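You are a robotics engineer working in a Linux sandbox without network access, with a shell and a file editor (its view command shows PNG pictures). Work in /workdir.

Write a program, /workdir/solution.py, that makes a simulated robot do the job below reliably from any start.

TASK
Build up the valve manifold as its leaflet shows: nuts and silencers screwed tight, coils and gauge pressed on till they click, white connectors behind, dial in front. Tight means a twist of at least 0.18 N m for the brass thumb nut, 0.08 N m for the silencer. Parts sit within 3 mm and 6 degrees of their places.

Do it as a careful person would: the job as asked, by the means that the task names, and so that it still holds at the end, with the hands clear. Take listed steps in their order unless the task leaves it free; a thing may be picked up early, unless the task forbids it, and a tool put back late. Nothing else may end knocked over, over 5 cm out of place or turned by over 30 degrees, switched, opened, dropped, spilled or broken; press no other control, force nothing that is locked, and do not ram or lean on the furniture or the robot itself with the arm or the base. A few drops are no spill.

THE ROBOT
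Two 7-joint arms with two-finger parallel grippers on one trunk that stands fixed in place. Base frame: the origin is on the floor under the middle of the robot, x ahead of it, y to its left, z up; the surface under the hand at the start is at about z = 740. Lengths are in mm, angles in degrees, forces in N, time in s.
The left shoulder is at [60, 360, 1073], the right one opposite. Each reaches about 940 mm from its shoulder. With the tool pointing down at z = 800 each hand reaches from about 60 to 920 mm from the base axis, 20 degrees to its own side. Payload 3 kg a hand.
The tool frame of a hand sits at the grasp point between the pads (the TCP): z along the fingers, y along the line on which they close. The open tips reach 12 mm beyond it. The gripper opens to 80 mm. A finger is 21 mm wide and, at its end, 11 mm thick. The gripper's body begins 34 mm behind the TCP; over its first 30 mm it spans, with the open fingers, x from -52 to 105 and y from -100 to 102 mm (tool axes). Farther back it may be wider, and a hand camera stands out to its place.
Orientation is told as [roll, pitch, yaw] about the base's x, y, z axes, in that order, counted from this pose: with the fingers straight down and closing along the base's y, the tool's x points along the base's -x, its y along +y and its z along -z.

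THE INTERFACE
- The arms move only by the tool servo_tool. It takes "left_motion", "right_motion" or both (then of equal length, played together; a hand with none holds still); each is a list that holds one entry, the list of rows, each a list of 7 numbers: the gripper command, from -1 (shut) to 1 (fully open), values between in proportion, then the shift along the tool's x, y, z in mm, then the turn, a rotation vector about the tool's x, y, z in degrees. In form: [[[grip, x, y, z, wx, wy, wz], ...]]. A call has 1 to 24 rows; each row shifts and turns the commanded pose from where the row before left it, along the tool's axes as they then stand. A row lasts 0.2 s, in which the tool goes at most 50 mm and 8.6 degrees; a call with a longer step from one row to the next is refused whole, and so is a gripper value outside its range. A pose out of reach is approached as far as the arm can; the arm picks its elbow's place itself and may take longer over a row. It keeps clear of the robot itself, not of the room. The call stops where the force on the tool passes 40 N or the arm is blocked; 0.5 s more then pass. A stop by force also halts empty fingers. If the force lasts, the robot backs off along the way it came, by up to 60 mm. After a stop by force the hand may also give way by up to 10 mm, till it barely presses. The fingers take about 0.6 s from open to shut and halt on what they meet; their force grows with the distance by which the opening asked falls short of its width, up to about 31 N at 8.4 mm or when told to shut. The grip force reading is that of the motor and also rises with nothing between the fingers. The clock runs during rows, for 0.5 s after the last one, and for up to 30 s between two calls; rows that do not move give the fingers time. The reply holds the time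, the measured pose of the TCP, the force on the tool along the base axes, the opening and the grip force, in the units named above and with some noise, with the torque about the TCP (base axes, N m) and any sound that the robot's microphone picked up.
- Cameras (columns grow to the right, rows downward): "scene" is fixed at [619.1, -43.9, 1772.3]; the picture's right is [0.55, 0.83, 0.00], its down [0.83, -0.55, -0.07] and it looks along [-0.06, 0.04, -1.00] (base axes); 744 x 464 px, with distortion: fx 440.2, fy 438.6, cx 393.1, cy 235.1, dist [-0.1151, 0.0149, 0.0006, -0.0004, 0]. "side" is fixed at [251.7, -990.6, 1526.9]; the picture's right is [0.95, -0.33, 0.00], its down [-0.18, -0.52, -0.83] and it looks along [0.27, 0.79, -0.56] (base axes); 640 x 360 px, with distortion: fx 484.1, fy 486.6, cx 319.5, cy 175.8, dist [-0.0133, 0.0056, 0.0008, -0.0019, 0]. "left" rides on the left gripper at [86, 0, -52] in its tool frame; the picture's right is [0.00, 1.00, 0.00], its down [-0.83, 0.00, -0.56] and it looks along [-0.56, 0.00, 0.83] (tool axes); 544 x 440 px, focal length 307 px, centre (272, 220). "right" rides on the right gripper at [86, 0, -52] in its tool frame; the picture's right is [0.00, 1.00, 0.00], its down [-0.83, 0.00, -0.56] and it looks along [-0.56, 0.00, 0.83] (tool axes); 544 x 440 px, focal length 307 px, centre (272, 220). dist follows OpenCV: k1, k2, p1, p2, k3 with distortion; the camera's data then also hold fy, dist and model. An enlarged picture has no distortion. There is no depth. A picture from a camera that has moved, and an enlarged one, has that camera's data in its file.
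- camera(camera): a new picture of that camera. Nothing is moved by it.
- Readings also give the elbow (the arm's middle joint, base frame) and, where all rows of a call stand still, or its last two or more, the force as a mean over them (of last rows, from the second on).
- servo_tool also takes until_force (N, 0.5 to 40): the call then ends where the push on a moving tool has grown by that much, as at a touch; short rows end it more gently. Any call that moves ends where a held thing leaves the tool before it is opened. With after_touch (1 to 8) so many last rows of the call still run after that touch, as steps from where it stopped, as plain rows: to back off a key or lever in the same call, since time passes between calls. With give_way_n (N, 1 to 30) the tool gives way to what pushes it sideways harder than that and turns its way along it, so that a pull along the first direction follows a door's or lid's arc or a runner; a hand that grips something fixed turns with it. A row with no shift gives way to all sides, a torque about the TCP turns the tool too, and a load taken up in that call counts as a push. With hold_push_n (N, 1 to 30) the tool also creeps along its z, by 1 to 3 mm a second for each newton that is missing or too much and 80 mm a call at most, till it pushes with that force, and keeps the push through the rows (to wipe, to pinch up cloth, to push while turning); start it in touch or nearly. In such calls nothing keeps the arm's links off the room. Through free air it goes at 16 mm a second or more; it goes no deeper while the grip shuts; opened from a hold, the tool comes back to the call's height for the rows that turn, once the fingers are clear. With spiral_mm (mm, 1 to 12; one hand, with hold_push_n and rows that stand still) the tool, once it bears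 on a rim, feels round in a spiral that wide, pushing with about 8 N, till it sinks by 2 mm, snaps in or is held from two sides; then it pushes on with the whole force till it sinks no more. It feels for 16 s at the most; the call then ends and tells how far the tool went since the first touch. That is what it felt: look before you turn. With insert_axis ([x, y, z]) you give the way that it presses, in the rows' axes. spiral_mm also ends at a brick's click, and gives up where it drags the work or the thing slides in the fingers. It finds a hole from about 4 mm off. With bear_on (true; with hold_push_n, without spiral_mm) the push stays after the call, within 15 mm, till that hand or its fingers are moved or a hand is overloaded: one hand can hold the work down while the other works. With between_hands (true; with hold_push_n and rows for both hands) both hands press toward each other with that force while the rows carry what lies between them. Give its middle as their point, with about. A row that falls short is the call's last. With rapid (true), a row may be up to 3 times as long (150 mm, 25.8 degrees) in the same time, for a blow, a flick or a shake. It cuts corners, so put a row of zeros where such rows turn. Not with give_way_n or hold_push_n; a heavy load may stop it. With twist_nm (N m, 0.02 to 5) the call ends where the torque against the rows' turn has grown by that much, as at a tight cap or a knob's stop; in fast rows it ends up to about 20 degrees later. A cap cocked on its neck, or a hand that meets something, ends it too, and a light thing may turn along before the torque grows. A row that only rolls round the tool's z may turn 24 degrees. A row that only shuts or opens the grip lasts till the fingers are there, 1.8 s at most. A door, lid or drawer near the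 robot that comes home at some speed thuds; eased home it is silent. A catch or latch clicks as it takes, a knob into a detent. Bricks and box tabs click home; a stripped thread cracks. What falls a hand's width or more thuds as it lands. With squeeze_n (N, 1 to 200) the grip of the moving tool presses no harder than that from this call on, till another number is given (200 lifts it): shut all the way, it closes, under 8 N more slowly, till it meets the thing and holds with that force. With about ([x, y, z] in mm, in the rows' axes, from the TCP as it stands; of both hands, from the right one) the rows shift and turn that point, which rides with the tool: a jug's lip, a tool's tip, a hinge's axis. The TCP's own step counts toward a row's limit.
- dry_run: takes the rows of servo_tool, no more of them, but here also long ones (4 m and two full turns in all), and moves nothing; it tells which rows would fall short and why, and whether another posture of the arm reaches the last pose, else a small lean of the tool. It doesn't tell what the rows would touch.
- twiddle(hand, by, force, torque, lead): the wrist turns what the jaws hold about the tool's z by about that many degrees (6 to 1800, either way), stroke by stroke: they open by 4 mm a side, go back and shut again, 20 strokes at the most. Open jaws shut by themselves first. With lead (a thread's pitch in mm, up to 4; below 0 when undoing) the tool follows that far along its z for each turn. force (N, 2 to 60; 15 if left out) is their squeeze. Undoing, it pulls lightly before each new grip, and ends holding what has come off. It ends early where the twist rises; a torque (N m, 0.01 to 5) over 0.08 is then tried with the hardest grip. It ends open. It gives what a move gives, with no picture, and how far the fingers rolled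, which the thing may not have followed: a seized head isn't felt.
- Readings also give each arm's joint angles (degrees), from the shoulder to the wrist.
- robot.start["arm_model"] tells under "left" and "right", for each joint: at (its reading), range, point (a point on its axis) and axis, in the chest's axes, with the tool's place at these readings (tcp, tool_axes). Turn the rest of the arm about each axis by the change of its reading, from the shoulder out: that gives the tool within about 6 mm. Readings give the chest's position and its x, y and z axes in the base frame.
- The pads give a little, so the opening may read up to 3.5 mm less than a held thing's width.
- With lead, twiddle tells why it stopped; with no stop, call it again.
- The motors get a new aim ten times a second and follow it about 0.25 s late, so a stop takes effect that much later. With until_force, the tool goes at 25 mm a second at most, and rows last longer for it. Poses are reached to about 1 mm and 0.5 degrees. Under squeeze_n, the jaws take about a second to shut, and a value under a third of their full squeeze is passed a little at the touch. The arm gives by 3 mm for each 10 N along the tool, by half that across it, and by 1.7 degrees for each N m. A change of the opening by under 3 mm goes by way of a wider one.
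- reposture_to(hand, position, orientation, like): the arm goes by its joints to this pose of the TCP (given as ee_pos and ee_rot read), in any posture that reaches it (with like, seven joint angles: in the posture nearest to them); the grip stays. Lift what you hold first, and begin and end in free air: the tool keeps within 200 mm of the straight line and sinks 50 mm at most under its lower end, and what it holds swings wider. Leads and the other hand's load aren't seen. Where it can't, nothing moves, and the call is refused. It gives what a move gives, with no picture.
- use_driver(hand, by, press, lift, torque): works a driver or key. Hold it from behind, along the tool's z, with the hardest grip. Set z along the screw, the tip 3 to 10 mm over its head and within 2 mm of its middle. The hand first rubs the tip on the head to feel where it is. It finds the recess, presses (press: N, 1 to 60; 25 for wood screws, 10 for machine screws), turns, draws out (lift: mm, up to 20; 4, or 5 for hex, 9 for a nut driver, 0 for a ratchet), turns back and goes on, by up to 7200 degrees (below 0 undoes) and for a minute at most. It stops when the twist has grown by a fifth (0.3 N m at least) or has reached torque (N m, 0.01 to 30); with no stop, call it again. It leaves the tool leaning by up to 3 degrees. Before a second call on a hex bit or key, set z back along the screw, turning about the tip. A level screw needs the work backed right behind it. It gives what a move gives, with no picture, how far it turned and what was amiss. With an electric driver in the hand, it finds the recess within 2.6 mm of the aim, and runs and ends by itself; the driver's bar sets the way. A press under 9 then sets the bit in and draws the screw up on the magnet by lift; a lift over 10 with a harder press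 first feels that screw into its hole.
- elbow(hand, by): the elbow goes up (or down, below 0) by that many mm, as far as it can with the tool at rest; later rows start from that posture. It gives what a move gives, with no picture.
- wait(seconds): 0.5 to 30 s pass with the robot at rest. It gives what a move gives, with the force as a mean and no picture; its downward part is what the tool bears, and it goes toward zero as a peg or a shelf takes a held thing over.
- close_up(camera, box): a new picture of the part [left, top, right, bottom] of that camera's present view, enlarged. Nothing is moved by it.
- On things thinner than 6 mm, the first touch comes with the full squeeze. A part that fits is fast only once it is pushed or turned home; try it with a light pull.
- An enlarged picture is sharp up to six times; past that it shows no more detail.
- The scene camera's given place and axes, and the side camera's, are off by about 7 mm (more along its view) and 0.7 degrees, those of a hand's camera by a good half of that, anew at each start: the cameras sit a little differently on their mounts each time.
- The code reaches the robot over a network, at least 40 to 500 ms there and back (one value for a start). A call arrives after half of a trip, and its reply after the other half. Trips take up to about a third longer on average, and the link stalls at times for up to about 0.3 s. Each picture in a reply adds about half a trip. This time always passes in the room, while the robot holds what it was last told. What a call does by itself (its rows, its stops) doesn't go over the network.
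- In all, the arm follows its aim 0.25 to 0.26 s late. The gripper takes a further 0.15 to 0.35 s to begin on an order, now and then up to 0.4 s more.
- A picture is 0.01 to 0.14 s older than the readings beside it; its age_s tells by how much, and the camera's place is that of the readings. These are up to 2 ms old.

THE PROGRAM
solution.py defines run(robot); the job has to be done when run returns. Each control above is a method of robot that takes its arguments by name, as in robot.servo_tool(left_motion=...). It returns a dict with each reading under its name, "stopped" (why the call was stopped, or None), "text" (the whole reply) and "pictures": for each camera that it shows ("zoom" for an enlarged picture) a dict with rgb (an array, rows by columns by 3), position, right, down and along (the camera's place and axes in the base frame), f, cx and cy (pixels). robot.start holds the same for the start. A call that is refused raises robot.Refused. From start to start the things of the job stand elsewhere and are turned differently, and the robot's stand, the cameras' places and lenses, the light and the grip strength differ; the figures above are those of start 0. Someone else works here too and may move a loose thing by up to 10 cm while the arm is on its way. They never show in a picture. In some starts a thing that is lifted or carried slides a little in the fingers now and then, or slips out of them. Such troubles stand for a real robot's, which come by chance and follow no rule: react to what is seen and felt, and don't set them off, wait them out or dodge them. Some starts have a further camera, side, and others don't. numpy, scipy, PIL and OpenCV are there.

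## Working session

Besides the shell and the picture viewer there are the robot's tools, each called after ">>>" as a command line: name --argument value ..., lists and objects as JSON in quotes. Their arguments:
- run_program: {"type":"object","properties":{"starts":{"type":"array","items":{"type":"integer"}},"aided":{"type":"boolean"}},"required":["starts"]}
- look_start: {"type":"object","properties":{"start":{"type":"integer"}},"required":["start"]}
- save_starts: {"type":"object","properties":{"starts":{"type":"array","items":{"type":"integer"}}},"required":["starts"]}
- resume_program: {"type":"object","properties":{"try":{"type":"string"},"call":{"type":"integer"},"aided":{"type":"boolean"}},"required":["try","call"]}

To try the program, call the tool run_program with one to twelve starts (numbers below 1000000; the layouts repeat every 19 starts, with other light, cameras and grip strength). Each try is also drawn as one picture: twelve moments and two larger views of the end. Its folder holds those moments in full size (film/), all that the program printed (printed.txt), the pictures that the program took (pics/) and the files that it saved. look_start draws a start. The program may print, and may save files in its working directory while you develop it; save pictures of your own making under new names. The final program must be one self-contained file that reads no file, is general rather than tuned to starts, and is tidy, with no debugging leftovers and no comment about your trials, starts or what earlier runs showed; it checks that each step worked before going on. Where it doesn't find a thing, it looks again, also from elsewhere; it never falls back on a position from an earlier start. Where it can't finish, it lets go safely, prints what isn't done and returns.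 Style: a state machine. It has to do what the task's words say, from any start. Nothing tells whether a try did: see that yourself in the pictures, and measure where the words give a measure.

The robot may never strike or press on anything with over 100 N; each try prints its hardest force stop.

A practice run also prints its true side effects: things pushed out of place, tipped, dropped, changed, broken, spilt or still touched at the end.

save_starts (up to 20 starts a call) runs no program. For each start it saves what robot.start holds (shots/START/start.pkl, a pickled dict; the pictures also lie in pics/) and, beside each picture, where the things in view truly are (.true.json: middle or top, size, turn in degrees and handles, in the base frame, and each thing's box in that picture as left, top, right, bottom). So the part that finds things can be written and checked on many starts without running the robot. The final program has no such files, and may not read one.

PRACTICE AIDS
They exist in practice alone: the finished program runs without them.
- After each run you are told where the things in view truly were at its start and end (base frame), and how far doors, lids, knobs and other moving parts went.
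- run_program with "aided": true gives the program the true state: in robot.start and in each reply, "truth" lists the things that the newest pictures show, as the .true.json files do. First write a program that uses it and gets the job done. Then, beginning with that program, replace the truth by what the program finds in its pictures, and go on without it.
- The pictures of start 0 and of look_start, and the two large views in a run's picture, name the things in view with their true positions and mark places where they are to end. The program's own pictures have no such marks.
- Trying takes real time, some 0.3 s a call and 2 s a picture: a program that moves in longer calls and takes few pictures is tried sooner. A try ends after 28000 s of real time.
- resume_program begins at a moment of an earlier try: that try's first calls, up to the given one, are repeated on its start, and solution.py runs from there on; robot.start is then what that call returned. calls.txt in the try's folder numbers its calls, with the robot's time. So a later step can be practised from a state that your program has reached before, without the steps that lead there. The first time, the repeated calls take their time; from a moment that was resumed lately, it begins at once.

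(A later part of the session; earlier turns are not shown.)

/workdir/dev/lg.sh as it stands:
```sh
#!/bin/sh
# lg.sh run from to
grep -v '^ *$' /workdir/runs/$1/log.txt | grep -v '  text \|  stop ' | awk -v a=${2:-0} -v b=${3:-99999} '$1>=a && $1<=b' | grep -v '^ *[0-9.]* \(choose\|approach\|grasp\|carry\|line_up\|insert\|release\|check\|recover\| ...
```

```bash
cd /workdir; cat src/45_scene.py src/50_find.py
```

```text
# ---------------------------------------------------------------- what is known about the bench

BENCH_FRONT = -112.0


@dataclasses.dataclass(eq=False)
class Part:
    kind: str
    pose: np.ndarray

    @property
    def shape(self):
        return SHAPES[self.kind]

    @property
    def centre(self):
        return apply(self.pose, self.shape.centre)


@dataclasses.dataclass(eq=False)
class Seat:
    """A place for a part, and how the part goes in; the heights count from the place."""

    kind: str
    pose: np.ndarray
    entry: float            # the part is lowered by feel from here
    drop: float             # it may be let go from here
    caught: float           # under this it has gone in, and isn't stopped by a rim
    passes: tuple = ()      # the steps that fasten the part once it is in
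    torque: float = 0.0     # N m at which a screwed part counts as tight
    cost: float = 0.0
    is_on_table: bool = False
    passes_done: int = 0
    excess: float = 0.0     # N m by which the twists felt so far have passed the tight one, summed up

    @property
    def passes_left(self):
        return self.passes[self.passes_done:]

    def height(self, pose):
        return pose[2, 3] - self.pose[2, 3]

    def holds(self, part):
        """Whether the part sits here, or waits here to be pressed or screwed home."""
        aside = np.linalg.norm(part.pose[:2, 3] - self.pose[:2, 3])
        highest = self.caught if self.passes_left else 2.2
        if part.kind != self.kind or aside > 2.2 or not -2.2 < self.height(part.pose) < highest:
            return False
        if self.torque:
            return angle_between(part.pose[:3, 2], UP) < (12 if self.passes_left else 5)
        return min(twist(part.pose @ twin, self.pose) for twin in twins(self.kind)) < 4.5


def leaflet_seats(manifold):
    """The seats in the order in which the leaflet fills them.

    A nut screwed down alone would tip the bar up over the nearest valve, so the nuts take turns:
    one is run near to the bar, the other levels it, and then each is tightened.
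    """
    def seats(kinds, places, *details):
        return [Seat(kind, manifold @ shift(*place), *details) for kind, place in zip(kinds, places)]

    return (seats(["gasket"] * 4, [(0, y, 0) for y in STATIONS], 11, 4, 6)
            + seats(["blue valve", "yellow valve", "block", "red valve"], [(0, y, 2) for y in STATIONS], 9, 2, 4.5)
            + seats(["bar"], [(STUD_X, 0, 26)], 22, 0, 3)
            + seats(["nut"], [(STUD_X, STUD_Y, 34)], 14, 6, 8.7, ("level", "tighten"), 0.18)
            + seats(["nut"], [(STUD_X, -STUD_Y, 34)], 14, 6, 8.7, ("near", "tighten"), 0.18)
            + seats(["coil"] * 3, [(ARMATURE_X, STATIONS[k], 26) for k in (0, 1, 3)], 21, 0, 9, ("press",))
            + seats(["gauge"], SOCKETS[:1], 16, 0, 5, ("press",))
            + seats(["silencer"] * 2, SOCKETS[1:], 12, 3, 6.5, ("tighten",), 0.08))


def overlap(shape, pose, other, other_pose, grow):
    """The share of a shape's skin that lies within another shape grown by that much."""
    if np.linalg.norm(apply(pose, shape.centre) - apply(other_pose, other.centre)) > shape.radius + other.radius:
        return 0.0
    return float(np.mean(other.gap(apply(inverse(other_pose) @ pose, shape.skin[::3])) < grow))


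def is_double(shape, pose, other_pose):
    """Whether two poses of a shape are too alike to be those of two things."""
    apart = np.linalg.norm(apply(pose, shape.centre) - apply(other_pose, shape.centre))
    return apart < 10 and abs(pose[:3, shape.main_axis] @ other_pose[:3, shape.main_axis]) > 0.95


def leaflet_pose(manifold, foot):
    return manifold @ shift(foot, 0, -MANIFOLD_HEIGHT) @ turn(y=LEAFLET_LEAN)


class Scene:
    """The fixed things and the parts, where they were last seen."""

    def __init__(self, manifold):
        self.manifold, self.seats = manifold, leaflet_seats(manifold)
        self.rack, self.rack_home, self.leaflet = None, None, leaflet_pose(manifold, 200)
        self.neighbours = [(box((0, 400), span, (-150, 340)), inverse(leaflet_pose(manifold, foot))) for foot, span in NEIGHBOURS]
        self.parts = []
        self.leeway = 0.0       # how far a hand may be planned into things, to be tried by feel
        self.laid_coils = []    # how the last coil was put on the table

    def oriented(self, kind, pose, *earlier):
        """A pose that pictures have shown. They don't tell a coil's way up: that is taken to be as before, or upright."""
        if kind != "coil":
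            return pose
        options = pose, pose @ COIL_FLIP
        alike = (option for known in (*earlier, *self.laid_coils) for option in options
                 if distance(known, option) < 20 and twist(known, option) < 45)
        return next(alike, max(options, key=lambda option: option[2, 2]))

    def occupant(self, seat):
        return next((part for part in self.parts if seat.holds(part)), None)

    def open_seats(self):
        return [seat for seat in self.seats if seat.passes_left or not self.occupant(seat)]

    def next_seat(self):
        seats = self.open_seats()
        if seats and seats[0].kind == "nut":
            nuts = [seat for seat in seats if seat.kind == "nut"]
            return min(nuts, key=lambda seat: (bool(self.occupant(seat)), seat.passes_done, "near" not in seat.passes))
        return next(iter(seats), None)

    def loose(self, kind=None):
        return [part for part in self.parts
                if kind in (None, part.kind) and not any(seat.holds(part) for seat in self.seats)]

    def stands(self, shape):
        """The poses, other than on the table, in which a shape can stand upright."""
        poses = [seat.pose for seat in self.seats if SHAPES[seat.kind] is shape]
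        if shape is SHAPES["gauge"]:
            poses.append(self.seats[-1].pose)
        if self.rack is not None and shape in (SHAPES["gauge"], SHAPES["silencer"]):
            poses += [self.rack @ shift(*hole) for hole in RACK_HOLES]
        return poses

    def floors(self, shape, pose):
        return {stand[2, 3] for stand in self.stands(shape) if distance(stand, pose) < 7}

    def bears_on_rack(self, part):
        sunk = apply(shift(z=-3) @ part.pose, part.shape.skin)
        return self.rack is not None and RACK.gap(apply(inverse(self.rack), sunk)).min() < -0.3

    def things(self, *without):
        fixed = [(MANIFOLD, self.manifold)] + ([] if self.rack is None else [(RACK, self.rack)])
        return fixed + [(part.shape, part.pose) for part in self.parts if part not in without]

    def cloud(self, centre, *without):
        """Points on all the things that a hand at this place could meet."""
        points = np.concatenate([apply(pose, shape.hull) for shape, pose in self.things(*without)])
        away = np.linalg.norm(points - centre, axis=1)
        return points[(away < np.where(points[:, 2] > TABLE_Z + 12, 170, 100)) & (points[:, 2] > TABLE_Z + 1)]

    def gaps(self, points, *without):
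        """How far each point is from the nearest thing, as far as that is under 10 mm."""
        middle = points.mean(axis=0)
        spread = np.linalg.norm(points - middle, axis=1).max()
        gaps = [LEAFLET.gap(apply(inverse(self.leaflet), points))]
        for shape, pose in self.things(*without):
            local, centre = apply(inverse(pose), points), apply(inverse(pose), middle)
            gaps += [solid.gap(local) for solid in shape.solids if solid.gap(centre) < spread + 10]
        return np.min(gaps, axis=0)

    def is_free(self, shape, pose, limit=0.15):
        """Whether a shape in this pose is on the bench and takes room that nothing else has."""
        if apply(inverse(self.manifold) @ pose, shape.centre)[0] < BENCH_FRONT:
            return False
        stands = (MANIFOLD, RACK) if self.floors(shape, pose) else ()
        return all(overlap(shape, pose, other, other_pose, -1.5) < limit if other is not shape
                   else overlap(shape, pose, other, other_pose, 0.6) < limit + 0.35 and not is_double(shape, pose, other_pose)
                   for other, other_pose in self.things() + [(LEAFLET, self.leaflet)] if other not in stands)

    def abroad(self, points):
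        """From 0 to 1, how far points lie out among the neighbours' things or toward the bench's dark edge."""
        x, y, _ = np.moveaxis(apply(inverse(self.manifold), points), -1, 0)
        return np.maximum(ramp(y, -335, -400) + ramp(y, 260, 350), ramp(x, BENCH_FRONT + 20, BENCH_FRONT))

    def plausibility(self, shape, pose):
        """From 0 to 1, how likely a shape is to lie like this."""
        skin = apply(pose, shape.skin)
        is_flat = (shape.rests @ pose[2, :3] > 0.996) & (skin[:, 2].min() < TABLE_Z + 1.5)
        gap = self.gaps(skin).min()
        support = 1.0 if is_flat[0] or self.floors(shape, pose) else 0.9 if is_flat.any() or gap < 2.5 else 0.75
        clash = ramp(gap, -1.5, -4) if pose[2, 2] < 0.99 else 0
        return support * (1 - 0.15 * self.abroad(pose[:3, 3])) * (1 - 0.3 * clash)

    def leaflet_gap(self, points):
        return min(solid.gap(apply(back, points)).min() for solid, back in [(LEAFLET, inverse(self.leaflet)), *self.neighbours])


# ---------------------------------------------------------------- finding things

LOOKS_LIKE = {"steel": ("black", "white"), "black": ("steel",), "brass": ("yellow",)}
RANDOM = np.random.default_rng(0)


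def evidence(view, colour, things, width):
    """Positive where the view shows that colour on something new, negative where it shows another."""
    like = likeness(view.smoothed(), colour).astype(np.float32)
    unsure, explained = (np.zeros(like.shape, np.uint8) for _ in range(2))
    bodies = [(finger_solids(round(view.opening)), view.tool)] + [(shape.solids, pose) for shape, pose in things]
    for solids, pose in bodies:
        for solid in solids:
            corners = view.project(apply(pose, solid.corners)).clip(-4000, 4000)
            is_alike = solid.colour in LOOKS_LIKE.get(colour, ()) * (solids is not RACK.solids) + (None, colour)
            cv2.fillConvexPoly(explained if is_alike else unsure, cv2.convexHull(corners.round().astype(np.int32)), 1)
    explained = cv2.dilate(explained, disc(2))
    like[explained > 0] = 0
    too_wide = round((2.2 if colour in GREYS else 2.7) * width * view.magnification)
    like -= cv2.morphologyEx(like, cv2.MORPH_OPEN, np.ones((too_wide, too_wide), np.uint8))
    image = cv2.GaussianBlur(np.maximum(1.7 * like, np.maximum(0.45 * unsure, 0.65 * explained)) - 0.7, (0, 0), 1.2)
    image[[0, -1]] = image[:, [0, -1]] = 0
    return image.astype(np.float32)


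def hot_spots(scene, views, images, spacing, count):
    """The places over the bench at which most views show the colour."""
    grid = apply(scene.manifold, plane_grid(np.arange(BENCH_FRONT, 290, 4), np.arange(-500, 460, 4)))
    images = [cv2.GaussianBlur(np.maximum(image, 0), (0, 0), 4 * view.magnification) for view, image in zip(views, images)]
    layers, heights = [], TABLE_Z + vec(2, 11, 21, 32, 44, 56, 68)
    for height in heights:
        grid[..., 2] = height
        total, seen = 0, 0.5
        for view, image in zip(views, images):
            pixels = view.project(grid)
            covered = view.covers(pixels)
            total, seen = total + covered * sample(image, pixels), seen + covered
        in_front = LEAFLET.gap(apply(inverse(scene.leaflet), grid)) > 0
        layers.append(total / seen * in_front * (1 - 0.002 * (height - TABLE_Z)))
    heat, level, found = np.max(layers, axis=0) * (1 - 0.6 * scene.abroad(grid)), np.argmax(layers, axis=0), []
    while len(found) < count and heat.max() > 0.12:
        best = np.unravel_index(heat.argmax(), heat.shape)
        found.append(vec(*grid[best][:2], heights[level[best]]))
        heat[np.linalg.norm(grid - grid[best], axis=-1) < spacing] = 0
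    return found


def colour_scores(shape, rotations, centres, views, images):
    """For many poses at once, the area of the shape on which the views show its colours."""
    total = 0
    for view, by_colour in zip(views, images):
        camera = inverse(view.camera)
        to_camera, middles = (camera[:3, :3] @ rotations).astype(np.float32), apply(camera, centres).astype(np.float32)
        sight = -(unit(middles)[:, None] @ to_camera)[:, 0]
        score = 0
        for colour, points, areas in shape.patches:
            local = (points - shape.centre).astype(np.float32) @ to_camera.transpose(0, 2, 1) + middles[:, None]
            pixels = view.centre + view.focal * local[..., :2] / np.maximum(local[..., 2:], 1)
            score += (np.maximum(sight @ areas.T, 0) * sample(by_colour[colour], pixels)).sum(axis=1)
        total += np.where(score > 0, score, 0.5 * score)
    return total / len(views)


def match_colours(shape, spot, views, images, is_plain):
    """The poses near a spot in which the shape covers most of its colours.

    A plain pose is the shape's first rest on the table; otherwise it may lie or lean anyhow.
    """
    count, kept, brood = (500, 2, 50) if is_plain else (2400, 8, 40)
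    rests = Rotation.from_rotvec([swing(rest + 1e-6, UP) for rest in shape.rests[:1 if is_plain else None]], degrees=True)
    props = RANDOM.choice([0] if is_plain else [0, 0.25, 0.8], (count, 1))
    turns = (Rotation.from_euler("z", RANDOM.uniform(0, 360, (count, 1)), degrees=True)
             * Rotation.from_rotvec(RANDOM.normal(size=(count, 3)) * props) * rests[RANDOM.integers(len(rests), size=count)])
    centres = spot + RANDOM.normal(0, 3 + 0.12 * shape.radius, (count, 3)) - 100 * UP * (props == 0)
    for spread in (1.0, 0.7, 0.5, 0.35, 0.2, None):
        rotations = turns.as_matrix()
        lowest = TABLE_Z - (rotations[:, 2] @ (shape.corners - shape.centre).T).min(axis=1)
        centres[:, 2] = np.maximum(centres[:, 2], lowest)
        scores = colour_scores(shape, rotations, centres, views, images)
        scores -= abs(scores) * 0.003 * (centres[:, 2] - lowest)
        best, left = [], scores.copy()
        for _ in range(kept):
            best.append(left.argmax())
            left[rotations[:, :, shape.main_axis] @ rotations[best[-1], :, shape.main_axis] > 0.9] = -np.inf
        if spread is None:
            return [shift(*centres[k]) @ turn(*turns[k].as_rotvec(degrees=True)) @ shift(*-shape.centre)
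                    for k in best[:kept // 2] if scores[k] > 0.6 * max(scores.max(), 1)]
        parents = np.repeat(best, brood)
        steps = RANDOM.normal(0, spread, (len(parents), 6))
        steps[::brood] = 0
        steps[:, 2:5] *= RANDOM.random((len(parents), 1)) < (0 if is_plain else 0.6)
        turns = Rotation.from_rotvec(steps[:, 3:] * 5 / shape.radius) * turns[parents]
        centres = centres[parents] + steps[:, :3] * (3 + 0.06 * shape.radius) * (1, 1, 0.6)


def nearest_views(views, point, count=4):
    """The views that show a point best."""
    showing = [view for view in views if in_sight(view, point[None], ())[0]]
    return sorted(showing, key=lambda view: -view.scale(point) * (1 + view.covers(view.project(point), 40)))[:count]


def candidates(scene, shape, views, is_plain):
    """Yields poses in which a shape would explain colours that nothing in the scene explains."""
    width = np.median(np.ptp(shape.corners, axis=0))
    images = {view: {colour: evidence(view, colour, scene.things() + [(LEAFLET, scene.leaflet)], width)
                     for colour, _, _ in shape.patches} for view in views}
    for spot in hot_spots(scene, views, [images[view][shape.colour] for view in views], 12 + shape.radius / 2, 8):
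        chosen = nearest_views(views, spot)
        if chosen:
            yield from match_colours(shape, spot, chosen, [images[view] for view in chosen], is_plain)


def find(scene, shape, views, guesses=()):
    """Yields, best first, the poses of a shape that the views show and the scene doesn't hold yet."""
    def rated(pose, is_final):
        chosen = nearest_views(views, apply(pose, shape.centre))
        if not chosen or not scene.is_free(shape, pose, 0.45):
            return 0, pose
        if is_final:
            result = fit(shape, pose, chosen, scene.things(), scene.floors(shape, pose))
        else:
            result = Fit(shape, refine(shape, pose, chosen, scene.things(), 3 + shape.radius / 30), chosen, scene.things())
        rating = result.agreement * scene.plausibility(shape, result.pose) * min(0.7 + 0.15 * len(chosen), 1)
        return rating * scene.is_free(shape, result.pose), result.pose

    rough = []
    for poses, least in ((guesses, 1.4), (candidates(scene, shape, views, True), 1.4),
                         (candidates(scene, shape, views, False), 1.0)):
        rough = sorted(rough + [rated(pose, False) for pose in poses], key=lambda entry: -entry[0])
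        while True:
            rough = [entry for entry in rough if entry[0] > 0.6 * shape.least_agreement and scene.is_free(shape, entry[1])]
            final = [rated(pose, True) for _, pose in rough[:1 if least > 1 else 3]]
            rating, pose = max(final, key=lambda entry: entry[0], default=(0, None))
            if rating < least * shape.least_agreement:
                break
            yield pose


def find_leaflet(manifold, views):
    """The pose of the leaflet behind the manifold in which all views agree on its print, or None."""
    grid = plane_grid(np.arange(30, 140, 1.5), np.arange(-200, 150, 1.5))[..., ::-1]
    best = 0.3, None
    for foot in range(170, 320, 2):
        pose = leaflet_pose(manifold, foot)
        prints = []
        for view in views:
            pixels = view.project(apply(pose, grid))
            flat = cv2.GaussianBlur(sample(view.grey(), pixels), (0, 0), 1.0)
            prints.append((flat - cv2.GaussianBlur(flat, (0, 0), 6), view.covers(pixels) & (pixels[..., 1] < 335)))
        scores = [np.corrcoef(first[seen & also], second[seen & also])[0, 1]
                  for (first, seen), (second, also) in itertools.combinations(prints, 2) if (seen & also).sum() > 1500]
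        if scores and np.mean(scores) > best[0]:
            best = np.mean(scores), pose
    return best[1]


def find_rack(scene, views):
    """Finds the rack afresh; its ribs repeat, so a fit is tried at each of their steps, and turned round."""
    starts, scene.rack = [] if scene.rack is None else [scene.rack], None
    for pose in itertools.islice(find(scene, RACK, views), 1):
        starts += [RACK.resting(turn(z=heading(pose[:3, 0])) @ twin, apply(pose, RACK.centre)) @ shift(y=y)
                   for twin in HALF_TURNS for y in range(-100, 101, 50)]
    poses = [refine(RACK, start, views, scene.things(), 3.0, LEVEL) for start in starts]
    scene.rack = max(poses, key=lambda pose: Fit(RACK, pose, views, scene.things()).agreement, default=None)
    scene.rack_home = scene.rack if scene.rack_home is None else scene.rack_home


def review(scene, views, subject=None):
    """Corrects the poses of the parts that the views show well, and forgets those that are gone.

    Returns the parts that the views bear out only weakly.
    """
    loose, doubtful = scene.loose(), []
    for part in sorted(scene.parts, key=lambda part: part is not subject):
        shape, others = part.shape, scene.things(part)
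        skin = apply(part.pose, shape.skin[::7])
        showing = [view for view in views if part is subject or in_sight(view, skin, others).mean() > 0.7]
        if len(showing) < 2:
            continue
        is_settled = part is not subject and part not in loose
        if is_settled and Fit(shape, part.pose, showing, others).agreement > 0.6 * shape.least_agreement:
            continue
        result = fit(shape, part.pose, showing, others, scene.floors(shape, part.pose))
        certainty = result.agreement / shape.least_agreement
        is_known = any(other is shape and is_double(shape, result.pose, pose) for other, pose in others)
        if certainty < (0.8 if part is subject else 0.55) or is_known:
            scene.parts.remove(part)
            continue
        if certainty > 0.8:
            part.pose = scene.oriented(part.kind, result.pose, part.pose)
        if certainty < 1.2 and not is_settled:
            doubtful.append(part)
    return doubtful


def take_stock(scene, views, is_whole):
    """Brings the scene up to date with the views, and adds the missing things that they show.

    With views of the whole bench, the rack and the doubtful parts are sought afresh.
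    """
    doubtful = review(scene, views)
    for kind in ("blue valve", "yellow valve", "red valve", "block", "gasket", "nut", "coil", "gauge", "silencer", "bar"):
        if kind == "coil" and is_whole:
            find_rack(scene, views)
        doubted = [part for part in doubtful if part.kind == kind and is_whole]
        scene.parts = [part for part in scene.parts if part not in doubted]
        missing = sum(seat.kind == kind for seat in scene.seats) - sum(part.kind == kind for part in scene.parts)
        guesses = scene.stands(SHAPES[kind]) + [part.pose for part in doubted]
        for pose in itertools.islice(find(scene, SHAPES[kind], views, guesses), missing):
            scene.parts.append(Part(kind, scene.oriented(kind, pose)))
```

```bash
cd /workdir; sh dev/lg.sh 034_start89 950 2100 | head -150; cat dev/hook.py
```

```text
 961.9 held d [-0.01 0.06 -0.23] r [ 0.2 -0.3 0. ] a 0.67 v 76
 968.6 feel 4 True miss [-0.44 -0.39 7.84] F [-0.1 -0.2 -0.5] w 24.2
 968.6 at [0.67 0.21 6.35] r[ 0.3 -0.3 -0.1] 
 983.4 SUBJ nut [-16.44 -86.09 39.92] r[ -1.1 -0.2 -64. ] d [-0.38 0.04 -0.09] 86.0 a 0.66 v [77, 78]
 983.4 9 nut left cost 0.1 w 25.4 35.4 G [-0. 0. 18.] r[ 0. 180. 0.] lean 0 0 out cpu 0.8
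 983.4 joints [[31, 16, -10, 120, 4, 44, -101], [-23, -23, 18, 153, 9, 49, -13]]
 999.2 SUBJ nut [-25.16 249.67 -32.25] r[-0. 0. 22.5] d [0.28 0.33 0. ] 85.8 a 0.49 v [79, 80]
 999.2 9 nut left cost 0.2 w 25.4 35.4 G [-0. 0. 18.] r[180. 0. 0.] lean 0 0 out cpu 1.4
1015.5 feel 3 False miss [ 0.39 0.1 -0.29] F [-0.6 -0.4 0.6] w 35.3
1018.6 grip 0 {'squeeze_n': 5} -> 24.8 5.5 [-0.9 0.3 -0.2]
1019.9 grip 0 {'squeeze_n': 200} -> 24.7 27.1 [ 0.3 -1.1 0.2]
1025.0 TROUBLE carry the part slipped out of the fingers
1031.8 search
1043.6 found nut [582.7 203. 746.8] tilt 2 yaw 52
1043.6 stock 16 rack [181.26 -43.9 -12.27] r[ 0.1 -0.1 0.8] leaflet [234. 0. -32.] r[-0. 18. -0.] cpu 11 v [81, 82, 83]
1043.6 9 nut left cost 0.3 w 25.4 35.4 G [-0. 0. 18.] r[ 0. 180. 0.] lean 2 0 out cpu 1.4
1043.6 joints [[15, -23, -21, 152, -10, 49, 3], [-31, 22, 43, 124, -23, 42, -92]]
1067.1 SUBJ nut [-26.54 250.63 -32.29] r[-0. 0. 53.3] d [ 0.23 -0.2 0.69] 2.5 a 0.51 v [84, 85]
1067.1 9 nut left cost 0.2 w 25.4 35.4 G [-0. 0. 18.] r[180. 0. 0.] lean 0 0 out cpu 1.4
1078.3 feel 3 False miss [ 0.17 -0.06 0.34] F [-0.3 -0.4 0.2] w 35.4
1080.8 grip 0 {'squeeze_n': 5} -> 25.1 6.2 [-0.5 0.4 -0.5]
1082.2 grip 0 {'squeeze_n': 200} -> 24.6 27.3 [ 1. -0.1 0.4]
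1094.8 held d [0.13 0.15 0.11] r [0.2 0.4 0. ] a 0.65 v 86
1100.6 feel 4 True miss [0.42 0.24 8.23] F [ 0.8 -0.3 0.2] w 24.6
1100.6 at [-0.19 -0.38 6.73] r[ 0.1 -0.2 0. ] 
1116.5 SUBJ nut [-16.22 86.47 40.16] r[ -1.2 2.1 -123.7] d [0. 0.34 0.15] 86.3 a 0.6 v [87, 88]
1116.5 joints [[15, -23, -21, 152, -10, 49, 3], [-15, 30, 47, 110, -28, 52, -74]]
1116.5 start_screwing
1140.4 span right [208. -72.]
1144.8 grip 0 {'squeeze_n': 12} -> 24.6 10.9 [-2. 2.2 0.3]
1148.5 roll 280.0 False yaw -72.4 T 0.0 [-3.8 1.3 0.1]
1158.5 grip 0 {'squeeze_n': 12} -> 25.3 11.1 [-0.6 0.8 0.2]
1162.9 roll 280.0 False yaw -72.6 T -0.01 [2.6 2.2 0.6]
1171.8 grip 0 {'squeeze_n': 12} -> 25.3 10.6 [ 0.2 -0.1 0.2]
1175.6 roll 280.0 False yaw -72.4 T -0.01 [-0.7 0.2 1.5]
1184.4 grip 0 {'squeeze_n': 12} -> 25.1 10.7 [-0.2 -0.2 -0.3]
1188.1 roll 280.0 False yaw -72.7 T -0.01 [ 0.1 -1.1 -0.6]
1196.9 grip 0 {'squeeze_n': 12} -> 24.9 10.2 [ 0. -0.1 -0.4]
1200.6 roll 280.0 False yaw -72.7 T 0.0 [0.4 0.2 0. ]
1209.5 grip 0 {'squeeze_n': 12} -> 25.0 10.4 [-0.3 -0.1 0.1]
1213.3 roll 280.0 False yaw -72.8 T -0.02 [ 0.1 -0.1 1. ]
1222.2 grip 0 {'squeeze_n': 12} -> 25.2 10.9 [-0.2 -0.2 0.1]
1224.7 roll 89.7 False yaw 117.9 T -0.01 [ 1.6 2.8 -1.2]
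1224.7 end_pass
1239.5 SUBJ nut [-16.03 -86.18 35.27] r[-0.7 0. 92. ] d [-0.09 -0.12 1.27] 92.0 a 0.63 v [89, 90]
1239.5 joints [[71, 20, -49, 124, 22, 44, -22], [-20, -22, 15, 153, 8, 49, -12]]
1239.5 start_screwing
1259.6 span left [ 64. -216.]
1265.0 grip 0 {'squeeze_n': 12} -> 25.0 10.9 [ 3.4 -1.5 0.8]
1268.8 roll 280.0 False yaw -216.1 T -0.01 [ 0.5 -0.6 -0.1]
1277.0 grip 0 {'squeeze_n': 12} -> 24.6 10.8 [ 0.5 0.3 -0.8]
1280.9 roll 280.0 False yaw -216.6 T 0.03 [ 3. -2.2 1. ]
1288.7 grip 0 {'squeeze_n': 12} -> 25.4 10.3 [-0.1 0. -0.6]
1293.7 roll 280.0 False yaw -216.3 T 0.01 [-0.5 -2.9 -2.2]
1303.3 grip 0 {'squeeze_n': 12} -> 25.0 11.1 [-0.8 -0.1 0. ]
1307.1 roll 280.0 False yaw -216.7 T -0.04 [-0.4 1.1 2.3]
1316.3 grip 0 {'squeeze_n': 12} -> 25.3 10.1 [ 0.4 -0.1 -0.4]
1320.7 roll 280.0 False yaw -216.7 T 0.0 [-0.1 3.2 2.6]
1330.0 grip 0 {'squeeze_n': 12} -> 25.1 11.2 [-0.1 0.1 0.6]
1333.8 roll 280.0 False yaw -216.4 T -0.03 [-0.6 -0.8 -0.1]
1342.3 grip 0 {'squeeze_n': 12} -> 24.9 10.2 [ 2. -0.7 1.9]
1346.1 roll 280.0 False yaw -216.5 T -0.01 [ 2.7 -2.7 -0.7]
1353.8 grip 0 {'squeeze_n': 12} -> 25.0 11.0 [ 0.9 -0.9 0.4]
1357.5 roll 280.0 False yaw -216.4 T 0.02 [ 0.9 -1.5 0.6]
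1365.3 grip 0 {'squeeze_n': 12} -> 25.2 11.1 [ 0. -0.7 -0.3]
1366.7 roll 280.0 True yaw 31.6 T 0.04 [-0.2 1.1 0.7]
1366.7 slacken
1372.8 roll 100.0 False yaw -36.5 T 0.01 [ 1. 0.3 -0.1]
1374.6 grip 0 {'squeeze_n': 200} -> 24.8 28.8 [ 0.9 -0.4 -0.8]
1376.5 end_pass
1390.7 SUBJ nut [-15.76 86.1 34.02] r[-0. 0. -3.1] d [0.24 0.1 0.02] 3.1 a 0.59 v [91, 92]
1390.7 joints [[-1, -22, -5, 153, -3, 49, -4], [-17, 27, 51, 116, -28, 50, 20]]
1390.7 start_screwing
1414.7 span right [208. -72.]
1417.0 roll 0.2 False yaw 208.2 T 0.01 [ 0.1 -0.3 -0.1]
1420.1 grip 0 {'squeeze_n': 12} -> 24.9 11.1 [ 0.3 -0.2 -0.3]
1423.8 roll 280.0 False yaw -72.6 T -0.04 [-1.4 2.9 0.5]
1433.7 grip 0 {'squeeze_n': 12} -> 25.1 11.1 [-0.7 0. -0.2]
1437.9 roll 280.0 True yaw 43.8 T 0.03 [-0.3 -0.5 1.5]
1437.9 tighten
1448.0 torque 0.01
1449.8 grip 0 {'squeeze_n': 200} -> 24.7 28.6 [ 1.1 -0.9 0.5]
1450.9 roll 2.9 False yaw 204.8 T 0.05 [-0.1 -0.9 -0.2]
1451.8 roll 8.6 False yaw 196.4 T -0.03 [-0.2 0.5 0.9]
1452.8 roll 8.6 False yaw 187.4 T 0.02 [ 1.7 -1.4 -0.3]
1453.7 roll 8.6 False yaw 179.0 T 0.03 [ 1.2 -1. -0.6]
1454.7 roll 8.6 False yaw 170.4 T 0.08 [-0.2 -0.7 1.4]
1455.7 roll 8.6 False yaw 161.8 T 0.08 [-0.4 -0.2 0.8]
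1456.6 roll 8.6 False yaw 153.1 T 0.11 [ 2.7 -0.9 -0.3]
1457.6 roll 8.6 False yaw 144.5 T 0.15 [ 1.7 -0.9 0.7]
1458.6 roll 2.9 False yaw 141.7 T 0.13 [0.3 0.2 0.2]
1459.5 roll 2.9 False yaw 138.8 T 0.1 [-0.5 1.3 -0.1]
1460.5 roll 8.6 False yaw 130.2 T 0.11 [-0.8 -0.3 -1. ]
1461.5 roll 8.6 False yaw 121.5 T 0.03 [-1. -0.6 0.4]
1462.4 roll 8.6 False yaw 112.7 T 0.11 [ 2.5 -1.4 1. ]
1463.4 roll 8.6 False yaw 104.3 T 0.11 [ 0.1 -0.4 0.6]
1464.4 roll 8.6 False yaw 95.7 T 0.15 [ 0.6 0.4 -0.1]
1465.4 roll 2.9 False yaw 92.9 T 0.17 [0. 0.3 0. ]
1466.4 roll 2.9 False yaw 90.0 T 0.12 [ 1. -0.8 -0.6]
1467.3 roll 2.9 False yaw 87.3 T 0.17 [ 0.2 -0.9 0.2]
1468.3 roll 2.9 False yaw 84.3 T 0.21 [-2.6 -1.5 -0.6]
1469.2 roll 2.9 False yaw 81.4 T 0.18 [-0.3 -0.5 0.1]
1470.2 roll 2.9 False yaw 78.5 T 0.22 [-1.4 -3. 0.2]
1471.2 roll 2.9 False yaw 75.6 T 0.25 [0.8 0. 0.1]
1472.2 roll 2.9 False yaw 72.8 T 0.17 [-1.5 -1.1 1.1]
1473.1 roll 2.9 False yaw 70.0 T 0.28 [ 1.5 -3.4 0.1]
1474.8 roll 2.9 False yaw 67.0 T 0.13 [ 3.2 -0.6 -3.7]
1475.8 roll 2.9 False yaw 64.1 T 0.26 [ 0.4 0. -2.7]
1476.7 roll 2.9 False yaw 61.5 T 0.34 [-0.8 0.1 1. ]
1477.6 roll 2.9 False yaw 58.5 T 0.22 [ 2.9 0. -1.5]
1478.6 roll 2.9 False yaw 55.7 T 0.23 [ 1.1 -0.2 -0.6]
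1479.6 roll 2.9 False yaw 52.6 T 0.2 [ 3. -0.7 -0.4]
1480.5 roll 2.9 False yaw 49.4 T 0.15 [ 2.2 -0.5 -0.6]
1481.6 roll 2.9 False yaw 46.6 T 0.08 [ 0.8 -0.6 -0.3]
1483.3 roll 8.6 False yaw 37.7 T 0.05 [ 1.9 -1.5 1.6]
1484.3 roll 8.6 False yaw 29.7 T 0.34 [ 2.1 -2.1 3. ]
1484.3 end_pass
1500.1 SUBJ nut [-16.38 -86.13 33.96] r[ -0. 0. 173.6] d [-0.38 -0.13 -0.04] 173.6 a 0.58 v [93, 94]
1500.1 joints [[37, 17, -16, 120, 7, 44, -104], [-21, -22, 15, 153, 8, 49, -12]]
1500.1 start_screwing
1517.3 span left [ 64. -216.]
1519.6 roll 0.3 False yaw 63.7 T 0.03 [-1.2 -0.2 0.9]
1521.6 grip 0 {'squeeze_n': 12} -> 24.5 10.8 [ 0.9 -0.6 0.5]
1522.7 roll 280.0 True yaw 57.0 T 0.06 [ 0.4 -1.6 -0.2]
1522.7 tighten
1530.7 torque 0.002
1532.4 grip 0 {'squeeze_n': 200} -> 24.4 28.9 [-0.7 0.3 1.3]
1533.4 roll 2.9 False yaw 61.7 T 0.21 [ 1. -1.2 0.1]
1534.3 roll 2.9 False yaw 58.4 T 0.15 [-1.8 0.8 2.4]
1535.3 roll 2.9 False yaw 55.8 T 0.24 [ 3.5 -3.7 0.1]
1536.2 roll 2.9 False yaw 53.0 T 0.29 [-0.5 0.2 2.7]
1537.2 roll 2.9 False yaw 50.0 T 0.26 [-0.2 0.3 -0.5]
1538.2 roll 2.9 False yaw 46.9 T 0.13 [-0.3 0.8 0. ]
1539.1 roll 2.9 False yaw 44.2 T 0.13 [-0.6 -0.4 1.1]
1540.1 roll 2.9 False yaw 41.0 T 0.16 [-0.5 0.1 0.4]
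1541.2 roll 2.9 False yaw 38.3 T 0.14 [-0.3 0.1 -0.4]
1542.2 roll 2.9 False yaw 35.4 T 0.09 [-2.6 1. 1.4]
1544.0 roll 8.6 False yaw 26.9 T 0.12 [-1.6 -0.1 0.7]
1545.0 roll 2.9 False yaw 24.3 T 0.32 [-3.5 2.3 -0.7]
1545.9 roll 2.9 False yaw 21.4 T 0.3 [-0.9 -1.2 0. ]
1545.9 end_pass
1560.3 SUBJ nut [-15.69 86.1 34.02] r[ 0. 0. -5.7] d [0.31 0.1 0.02] 5.7 a 0.58 v [95, 96]
1560.3 11 coil right cost 0.8 w 22 32 G [-0. 0. 19.] r[ 0. 180. 0.] lean 0 0 out cpu 2.2
1560.3 joints [[20, -24, -26, 152, -14, 50, 4], [-21, 30, 55, 115, -32, 51, -8]]
1578.8 also coil [ 53.93 -212. -32.16] r[-0. -0. 7.2] d [0.02 1.1 1.08] 90.0 a 0.66 v [97, 98]
1578.8 SUBJ coil [ 30.47 -258.87 -32.12] r[-0. -0. 7.8] d [-0.1 0.04 0.04] 0.7 a 0.58 v [97, 98]
1578.8 11 coil right cost 0.8 w 22 32 G [-0. 0. 19.] r[ 0. 180. 0.] lean 0 0 out cpu 4.0
1592.4 feel 3 False miss [ 0.17 0.27 -0.32] F [-0.7 -0.8 -0.8] w 31.7
1595.5 grip 0 {'squeeze_n': 5} -> 21.9 5.7 [-0.1 -0.2 -0.4]
1596.8 grip 0 {'squeeze_n': 200} -> 21.2 27.4 [0.1 0.7 0.1]


# ---- development hook
import pickle, time, traceback
np.set_printoptions(precision=2, suppress=True, linewidth=200)
LOG=[]; VIEWS=[]; SNAPS=[]; CLOCK=[0.0]; JOB=[None]; TRUTH=[None]
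def note(*a):
    LOG.append(f'{CLOCK[0]:6.1f} '+' '.join(str(x) for x in a))
    with open('log.txt','a') as f: f.write(LOG[-1]+'\n')
def pp(p): return f'{p[:3,3]} r{rotation_vector(p).round(1)}'
def rel(p): return pp(inverse(JOB[0].scene.manifold)@p)
_read=Hand.read
def read(s,r):
    _read(s,r); CLOCK[0]=r['t']; s.force=np.array(r[s.side+'_ft_force']); s.squeeze=r[s.side+'_gripper_force']
    x=[l for l in r['text'].split('\n') if l.strip() and not l.startswith(('stops so far','stopped in row','left_','right_','chest','t:','left joints','right joints'))]
    if x and r['t']>0: note('      text',x)
    if r.get('stopped'): note('      stop',s.side,r['stopped'][:70],s.force)
Hand.read=read
_look=Hand.look
def look(s,*a):
    v=_look(s,*a); v.n=len(VIEWS)
    VIEWS.append(dict(side=s.side,tool=v.tool,opening=v.opening,focal=v.focal,size=v.size,centre=v.centre,jpg=cv2.imencode('.jpg',v.rgb[:,:,::-1],[1,96,cv2.IMWRITE_JPEG_SAMPLING_FACTOR,cv2.IMWRITE_JPEG_SAMPLING_FACTOR_444])[1],t=CLOCK[0],truth=TRUTH[0],drift=v.tool[:3,3]-s.pose[:3,3]))
    return v
Hand.look=look
def wrap(cls,name,after):
    f=getattr(cls,name)
    def g(s,*a,**k):
        r=f(s,*a,**k); after(s,r,*a,**k); return r
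    setattr(cls,name,g)
def after_feel(s,r,goal,force,step):
    if r or force in(3,CLICK_FORCE) or force>25 or step==1.5: note('    feel',force,r,'miss',s.pose[:3,3]-goal[:3,3],'F',s.force,'w',s.opening)
wrap(Hand,'feel',after_feel)
wrap(Hand,'set_grip',lambda s,r,o,**k: note('    grip',round(o,1),k,'->',s.opening,s.squeeze,s.force) if o==0 else 0)
wrap(Hand,'rub',lambda s,r,o,p: note('    rub',np.round(o[0][:2],1),rel(s.pose if JOB[0].held is None else s.pose@JOB[0].held),s.force))
wrap(Hand,'mean_torque',lambda s,r: note('    torque',round(r,3)))
wrap(Hand,'roll',lambda s,r,a,**k: note('    roll',round(a,1),r,'yaw',round(s.lean_and_roll(s.pose)[1],1),'T',s.torque,s.force) if a>0 else 0)
def snap(tag,views,**k):
    sc=JOB[0].scene; SNAPS.append(dict(tag=tag,t=CLOCK[0],views=[v.n for v in views],parts=[(p.kind,p.pose.copy()) for p in sc.parts],rack=sc.rack,leaflet=sc.leaflet,done=[q.passes_done for q in sc.seats],**k))
_review=review
def review(scene,views,subject=None):
    before={p:p.pose for p in scene.parts}; snap('review',views,subject=None if subject is None else scene.parts.index(subject)); t=time.process_time()
    result=_review(scene,views,subject)
    for p,q in before.items():
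        if p is subject or p not in scene.parts or distance(p.pose,q)>1.5 or twist(p.pose,q)>5:
            note('   ','SUBJ' if p is subject else 'also',p.kind,'GONE' if p not in scene.parts else '',rel(p.pose),'d',apply(p.pose,p.shape.centre)-apply(q,p.shape.centre),round(twist(p.pose,q),1),'a',round(Fit(p.shape,p.pose,views,scene.things(p)).agreement,2),'v',[v.n for v in views])
    snap('reviewed',views,subject=None if subject is None else (subject.kind,subject.pose))
    return result
_stock=take_stock
def take_stock(scene,views,whole):
    before=list(scene.parts); t=time.process_time(); _stock(scene,views,whole); snap('stock',views)
    for p in scene.parts:
        if p not in before: note('    found',p.kind,p.centre.round(1),'tilt',round(angle_between(p.pose[:3,2],UP)),'yaw',round(heading(p.pose[:3,0])))
    note('    stock',len(scene.parts),'rack',scene.rack is not None and rel(scene.rack),'leaflet',rel(scene.leaflet),'cpu',round(time.process_time()-t),'v',[v.n for v in views])
_held=fit_held
def fit_held(shape,pose,view,contact):
    r=_held(shape,pose,view,contact); snap('held',[view],kind=JOB[0].part.kind,before=pose,after=r.pose,contact=contact)
    note('    held d',apply(r.pose,shape.centre)-apply(pose,shape.centre),'r',rotation_vector(r.pose@inverse(pose)).round(1),'a',round(r.agreement,2),'v',view.n); return r
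_adjust=adjust
def adjust(s,f):
    r=_adjust(s,f); note('    adjust',len(s),pp(r[0]),round(r[1],3)); return r
_match=match_manifold
def match_manifold(v,f,reach,y):
    r=_match(v,f,reach,y)
    if reach[0]>50: note('    match',round(float(r[0]),2))
    return r
class Spy:
    def __init__(s,r): s.r=r; s.start=r.start; s.Refused=r.Refused
    def __getattr__(s,a):
        def f(**k):
            r=getattr(s.r,a)(**k)
            if 'truth' in r: TRUTH[0]=r['truth']
            if a=='dry_run' and 'short' in r['text']: note('      dry',r['text'][:300])
            return r
        return f
def save():
    j=JOB[0]; pickle.dump(dict(frame=j.scene.manifold,mounts={h.side:h.lens.mount for h in j.hands},gains={h.side:h.lens.gain for h in j.hands},shoulders={h.side:h.shoulder for h in j.hands},views=VIEWS,snaps=SNAPS),open('data.pkl','wb'))
def jrun(self):
    state=self.locate; JOB[0]=self; t0=time.time()
    while state:
        try:
            name=state.__name__; t=time.process_time()
            if name not in('stroke',): note(name)
            state=state()
            if name in('choose','approach') and isinstance(self.plan,Slide): p=self.plan; note('   SLIDE',p.part.kind,p.hand.side,rel(p.pick),'way',p.way,'cpu',round(time.process_time()-t,1))
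            elif name in('choose','approach') and self.plan:
                p=self.plan; note('  ',self.scene.seats.index(self.seat),p.part.kind,p.hand.side,'cost',round(p.cost,1),'w',p.grasp.width,p.grasp.opening,'G',pp(p.grasp.pose),'lean',round(lean_of(p.pick)),round(lean_of(p.target@p.grasp.pose)),'' if p.seat is self.seat else 'ASIDE '+rel(p.seat.pose),'out',p.way_out if p.way_out.any() else '','cpu',round(time.process_time()-t,1))
            if name=='insert': note('    at',pp(inverse(self.plan.target)@self.hand.pose@self.held),self.hand.sounds)
            if name=='start_screwing' and self.stroke_ends: note('    span',self.hand.side,np.round(self.stroke_ends))
            if name=='choose': note('    joints',[np.round(h.joints).astype(int).tolist() for h in self.hands]); save(); STOP(self)
        except (Trouble,self.robot.Refused) as trouble:
            note('TROUBLE',name,trouble); print(f'{CLOCK[0]:.0f} {name}: {trouble}')
            if self.tried is not None: self.hand.shunned.append((self.tried, 50 if isinstance(trouble, OutOfReach) else 10))
            state,self.tried=None if state==self.finish else self.recover,None
    note('END real',round(time.time()-t0))
Job.run=jrun
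def STOP(job): pass
def run(robot):
    try: Job(Spy(robot)).run()
    except Exception: note('CRASH',traceback.format_exc()); print(traceback.format_exc()[-600:])
    finally: save()
```

```bash
cd /workdir; ls runs/034_start89; grep -n "left the tool" runs/034_start89/calls.txt | cut -c1-400; sed -n 1,6p runs/034_start89/calls.txt | cut -c1-400; for r in runs/03[0-4]_*; do n=$(grep -c "TROUBLE.*slipped" $r/log.txt); echo -n "$(basename $r):$n "; done; echo; sh dev/lg.sh 034_start89 1590 2100
```

```text
calls.txt
data.pkl
film
film.png
log.txt
pics
printed.txt
solution.py
1 3.4 s servo_tool
2 6.5 s servo_tool
3 6.8 s camera
4 15.4 s servo_tool
5 15.7 s close_up
6 19.5 s servo_tool
030_start21:0 030_start25:1 030_start29:0 030_start30:1 030_start43:0 030_start52:1 031_start34:0 031_start35:0 031_start40:0 032_start23:0 032_start27:0 032_start28:0 033_start59:0 033_start63:0 033_start67:0 033_start68:0 033_start72:1 033_start73:0 034_start76:0 034_start77:0 034_start79:0 034_start80:0 034_start81:0 034_start83:0 034_start84:0 034_start85:1 034_start88:0 034_start89:5 034_start93:0 034_start94:0 
1592.4 feel 3 False miss [ 0.17 0.27 -0.32] F [-0.7 -0.8 -0.8] w 31.7
1595.5 grip 0 {'squeeze_n': 5} -> 21.9 5.7 [-0.1 -0.2 -0.4]
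1596.8 grip 0 {'squeeze_n': 200} -> 21.2 27.4 [0.1 0.7 0.1]
1603.9 TROUBLE carry the part slipped out of the fingers
1605.7 search
1621.3 found coil [ 725.1 -161.1 753.2] tilt 2 yaw -39
1621.3 found coil [ 516.6 -322.6 751.1] tilt 90 yaw -78
1621.3 stock 17 rack [181.26 -43.9 -12.27] r[ 0.1 -0.1 0.8] leaflet [234. 0. -32.] r[-0. 18. -0.] cpu 9 v [99, 100, 101]
1621.3 11 coil right cost 0.1 w 22 32 G [-0. 0. 19.] r[ 0. 180. 0.] lean 1 0 out cpu 0.3
1621.3 joints [[20, 18, -11, 124, 5, 38, 65], [-20, -22, 15, 153, 7, 49, -11]]
1642.3 SUBJ coil [ 53.99 -211.97 -31.58] r[ 0.3 -0.3 7. ] d [ 0.03 -0.16 -0.06] 0.6 a 0.63 v [102, 103]
1642.3 11 coil right cost 0.1 w 22 32 G [-0. 0. 19.] r[ 0. 180. 0.] lean 0 0 out cpu 2.2
1654.2 feel 3 False miss [-0.3 -0.37 -0.57] F [ 0.4 1. -1.3] w 31.9
1657.1 grip 0 {'squeeze_n': 5} -> 21.9 6.2 [-0.1 0.6 0.5]
1658.5 grip 0 {'squeeze_n': 200} -> 21.3 27.2 [-0.2 0.6 -0.4]
1666.2 TROUBLE carry the part slipped out of the fingers
1667.8 search
1682.8 found coil [ 732.4 -232.8 752.2] tilt 89 yaw -155
1682.8 stock 17 rack [181.26 -43.9 -12.27] r[ 0.1 -0.1 0.8] leaflet [234. 0. -32.] r[-0. 18. -0.] cpu 9 v [104, 105, 106]
1682.8 11 coil right cost 1.4 w 22 32 G [ 4. 0. 24.] r[ 0. 180. 0.] lean 2 0 out cpu 0.8
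1682.8 joints [[29, 26, -17, 111, 11, 44, 96], [-20, -22, 15, 153, 7, 49, -11]]
1704.5 SUBJ coil [ 112.93 -110.66 -32.14] r[ 0. -0. -38.2] d [ 0.76 0.16 -1.27] 1.8 a 0.6 v [107, 108]
1704.5 11 coil right cost 1.8 w 22 32 G [-0. 0. 24.] r[ 0. 180. 0.] lean 0 0 out cpu 2.8
1717.0 feel 3 False miss [-0.51 0.37 -0.21] F [-0.4 -0.5 0.6] w 32.2
1719.8 grip 0 {'squeeze_n': 5} -> 22.0 3.2 [ 0.1 0.4 -0.4]
1721.2 grip 0 {'squeeze_n': 200} -> 21.2 27.1 [-0.3 0.1 -0.1]
1733.8 held d [-0.05 0.06 -0.2 ] r [-0. -0.2 0. ] a 0.67 v 109
1741.3 feel 4 True miss [0.66 0.19 1.65] F [ 3.5 -0.9 -2.6] w 21.2
1741.3 at [0.72 0.23 0.15] r[ 0.1 -0.1 0. ] heard: snap
1756.8 SUBJ coil [13.75 54.46 27.01] r[0.6 0.2 0.9] d [0.16 0.3 0.99] 1.1 a 0.61 v [110, 111]
1756.8 12 coil right cost 12.3 w 29.7 39.7 G [ 3.85 -9.91 19.61] r[-95.8 95.8 47.3] lean 38 33 ASIDE [ 85.85 -246. -32.25] r[ 0. 0. 179.9] out cpu 16.1
1756.8 joints [[17, 31, 17, 100, -11, 51, -51], [-20, -22, 15, 153, 7, 49, -11]]
1784.2 SUBJ coil [-105.77 -273.02 -21.21] r[-74.3 60.8 -60.8] d [-0.09 0.01 -1.03] 1.1 a 0.57 v [112, 113]
1784.2 12 coil right cost 12.3 w 29.7 39.7 G [ 3.85 -9.91 19.61] r[-95.8 95.8 47.3] lean 37 33 ASIDE [ 85.85 -246. -32.25] r[ 0. 0. 179.9] out cpu 2.6
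1798.0 feel 3 False miss [-0.4 -0.46 0.38] F [-0.5 0.5 0.1] w 40.0
1800.9 grip 0 {'squeeze_n': 5} -> 29.6 5.5 [-0.2 0.8 0.1]
1802.2 grip 0 {'squeeze_n': 200} -> 29.4 27.0 [0.2 0.2 0.1]
1813.1 TROUBLE carry the part slipped out of the fingers
1814.9 search
1830.3 stock 16 rack [181.26 -43.9 -12.27] r[ 0.1 -0.1 0.8] leaflet [234. 0. -32.] r[-0. 18. -0.] cpu 11 v [114, 115, 116]
1830.3 12 coil right cost 10.8 w 29.7 39.7 G [ 3.85 -9.64 17.57] r[-90.7 -90.7 -52.4] lean 30 40 ASIDE [ 94.15 -150. -32.25] r[ 0. -0. -0.1] out cpu 18.7
1830.3 joints [[46, 27, -28, 118, -12, 46, 119], [-20, -22, 15, 153, 7, 49, -11]]
1872.1 SUBJ coil [ 121.45 -172.31 -21.11] r[ -24.5 113.9 -113.9] d [ 0.97 0.21 -0.82] 0.4 a 0.54 v [117, 118]
1872.1 12 coil right cost 11.0 w 29.7 39.7 G [ 3.85 -9.64 17.57] r[-90.7 -90.7 -52.4] lean 30 40 ASIDE [ 94.15 -150. -32.25] r[ 0. -0. -0.1] out cpu 2.7
1885.0 feel 3 False miss [ 0.42 -0.27 0.71] F [-0.3 -1.1 0.3] w 40.0
1887.9 grip 0 {'squeeze_n': 5} -> 29.8 5.4 [-0.9 -0.3 0. ]
1889.3 grip 0 {'squeeze_n': 200} -> 29.3 27.7 [0.2 0.1 0. ]
1916.4 feel 3 True miss [-0.58 -0.38 6.15] F [ 0.2 -0.2 0.2] w 29.2
1923.5 search
1936.3 also gauge [180.33 16.1 -10.64] r[-2. -0.2 0.2] d [0.43 1.09 1.46] 2.1 a 0.48 v [119, 120, 121]
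1936.3 also silencer [181.03 -95.1 -12.3 ] r[-0. 0. 92.4] d [0.29 1.02 0.01] 173.8 a 0.4 v [119, 120, 121]
1936.3 also silencer [179.53 -43.21 -10.86] r[0.3 0.1 3.1] d [-0.32 0.55 1.4 ] 92.3 a 0.41 v [119, 120, 121]
1936.3 found coil [ 707. -203.8 752.7] tilt 1 yaw 1
1936.3 stock 16 rack [181.26 -43.9 -12.27] r[ 0.1 -0.1 0.8] leaflet [234. 0. -32.] r[-0. 18. -0.] cpu 13 v [119, 120, 121]
1936.3 12 coil right cost 1.5 w 29.7 39.7 G [ 3.85 -0. 23. ] r[-127.3 127.3 0. ] lean 1 0 out cpu 1.7
1936.3 joints [[-6, 32, 18, 102, -13, 48, -72], [-20, -22, 15, 153, 7, 49, -11]]
1961.1 SUBJ coil [ 93.15 -156.02 -32.13] r[ 0. -0. 0.5] d [-0.04 0.11 -0.56] 0.7 a 0.58 v [122, 123]
1961.1 12 coil right cost 1.5 w 29.7 39.7 G [ 3.85 -0. 23. ] r[-127.3 127.3 0. ] lean 0 0 out cpu 3.5
1975.8 feel 3 False miss [-0.64 0.31 -0.71] F [ 0.5 0.2 -0.8] w 39.7
1978.3 grip 0 {'squeeze_n': 5} -> 29.8 4.3 [-0.1 -0.3 -0.3]
1979.6 grip 0 {'squeeze_n': 200} -> 28.9 27.7 [-0.5 0.4 0.6]
1986.9 TROUBLE carry the part slipped out of the fingers
1988.8 search
2004.5 also silencer [180.24 -43.37 -12.26] r[ 0. 0. 92.3] d [ 0.7 -0.09 -1.4 ] 89.2 a 0.39 v [124, 125, 126]
2004.5 found coil [ 676. -284.1 752.1] tilt 0 yaw -44
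2004.5 stock 16 rack [181.26 -43.9 -12.27] r[ 0.1 -0.1 0.8] leaflet [234. 0. -32.] r[-0. 18. -0.] cpu 12 v [124, 125, 126]
2004.5 12 coil right cost 1.3 w 29.7 39.7 G [ 3.85 -0. 23. ] r[-127.3 127.3 0. ] lean 0 0 out cpu 1.2
2004.5 joints [[-16, 46, 39, 88, -32, 58, -178], [-20, -22, 15, 153, 7, 49, -11]]
2031.6 SUBJ coil [ 63.1 -234.01 -32.17] r[ -0. 0. -43.7] d [-0.06 -0.36 0.02] 0.1 a 0.56 v [127, 128]
2031.6 12 coil right cost 1.3 w 29.7 39.7 G [ 3.85 -0. 23. ] r[-127.3 127.3 0. ] lean 0 0 out cpu 3.6
2045.9 feel 3 False miss [-0.31 0.12 -0.38] F [ 0.4 -1. 0.6] w 40.1
2049.0 grip 0 {'squeeze_n': 5} -> 30.0 6.4 [-0.1 1.8 0.1]
2050.3 grip 0 {'squeeze_n': 200} -> 29.3 28.0 [-0.3 0.2 -0.4]
2064.8 held d [0.04 0.03 0.21] r [ 0.3 -0.1 0. ] a 0.5 v 129
2073.1 feel 4 True miss [0.09 0.12 2.05] F [0.7 0.4 0.7] w 29.3
2076.4 feel 24.0 True miss [ 0.58 0.43 17.9 ] F [ 0.7 -0.9 0.8] w 29.3
2076.4 at [0.57 0.49 0.45] r[ 0.2 0. -0. ] 
2076.4 pull
2078.5 feel 6 False miss [ 0.08 0.33 -1.1 ] F [ 1. 0.1 -0.4] w 29.3
2078.5 TROUBLE pull the coil is upside down
2078.5 put_back
2095.4 feel 3 True miss [-0.21 0.74 2.97] F [0.6 0.3 0.1] w 29.3
```

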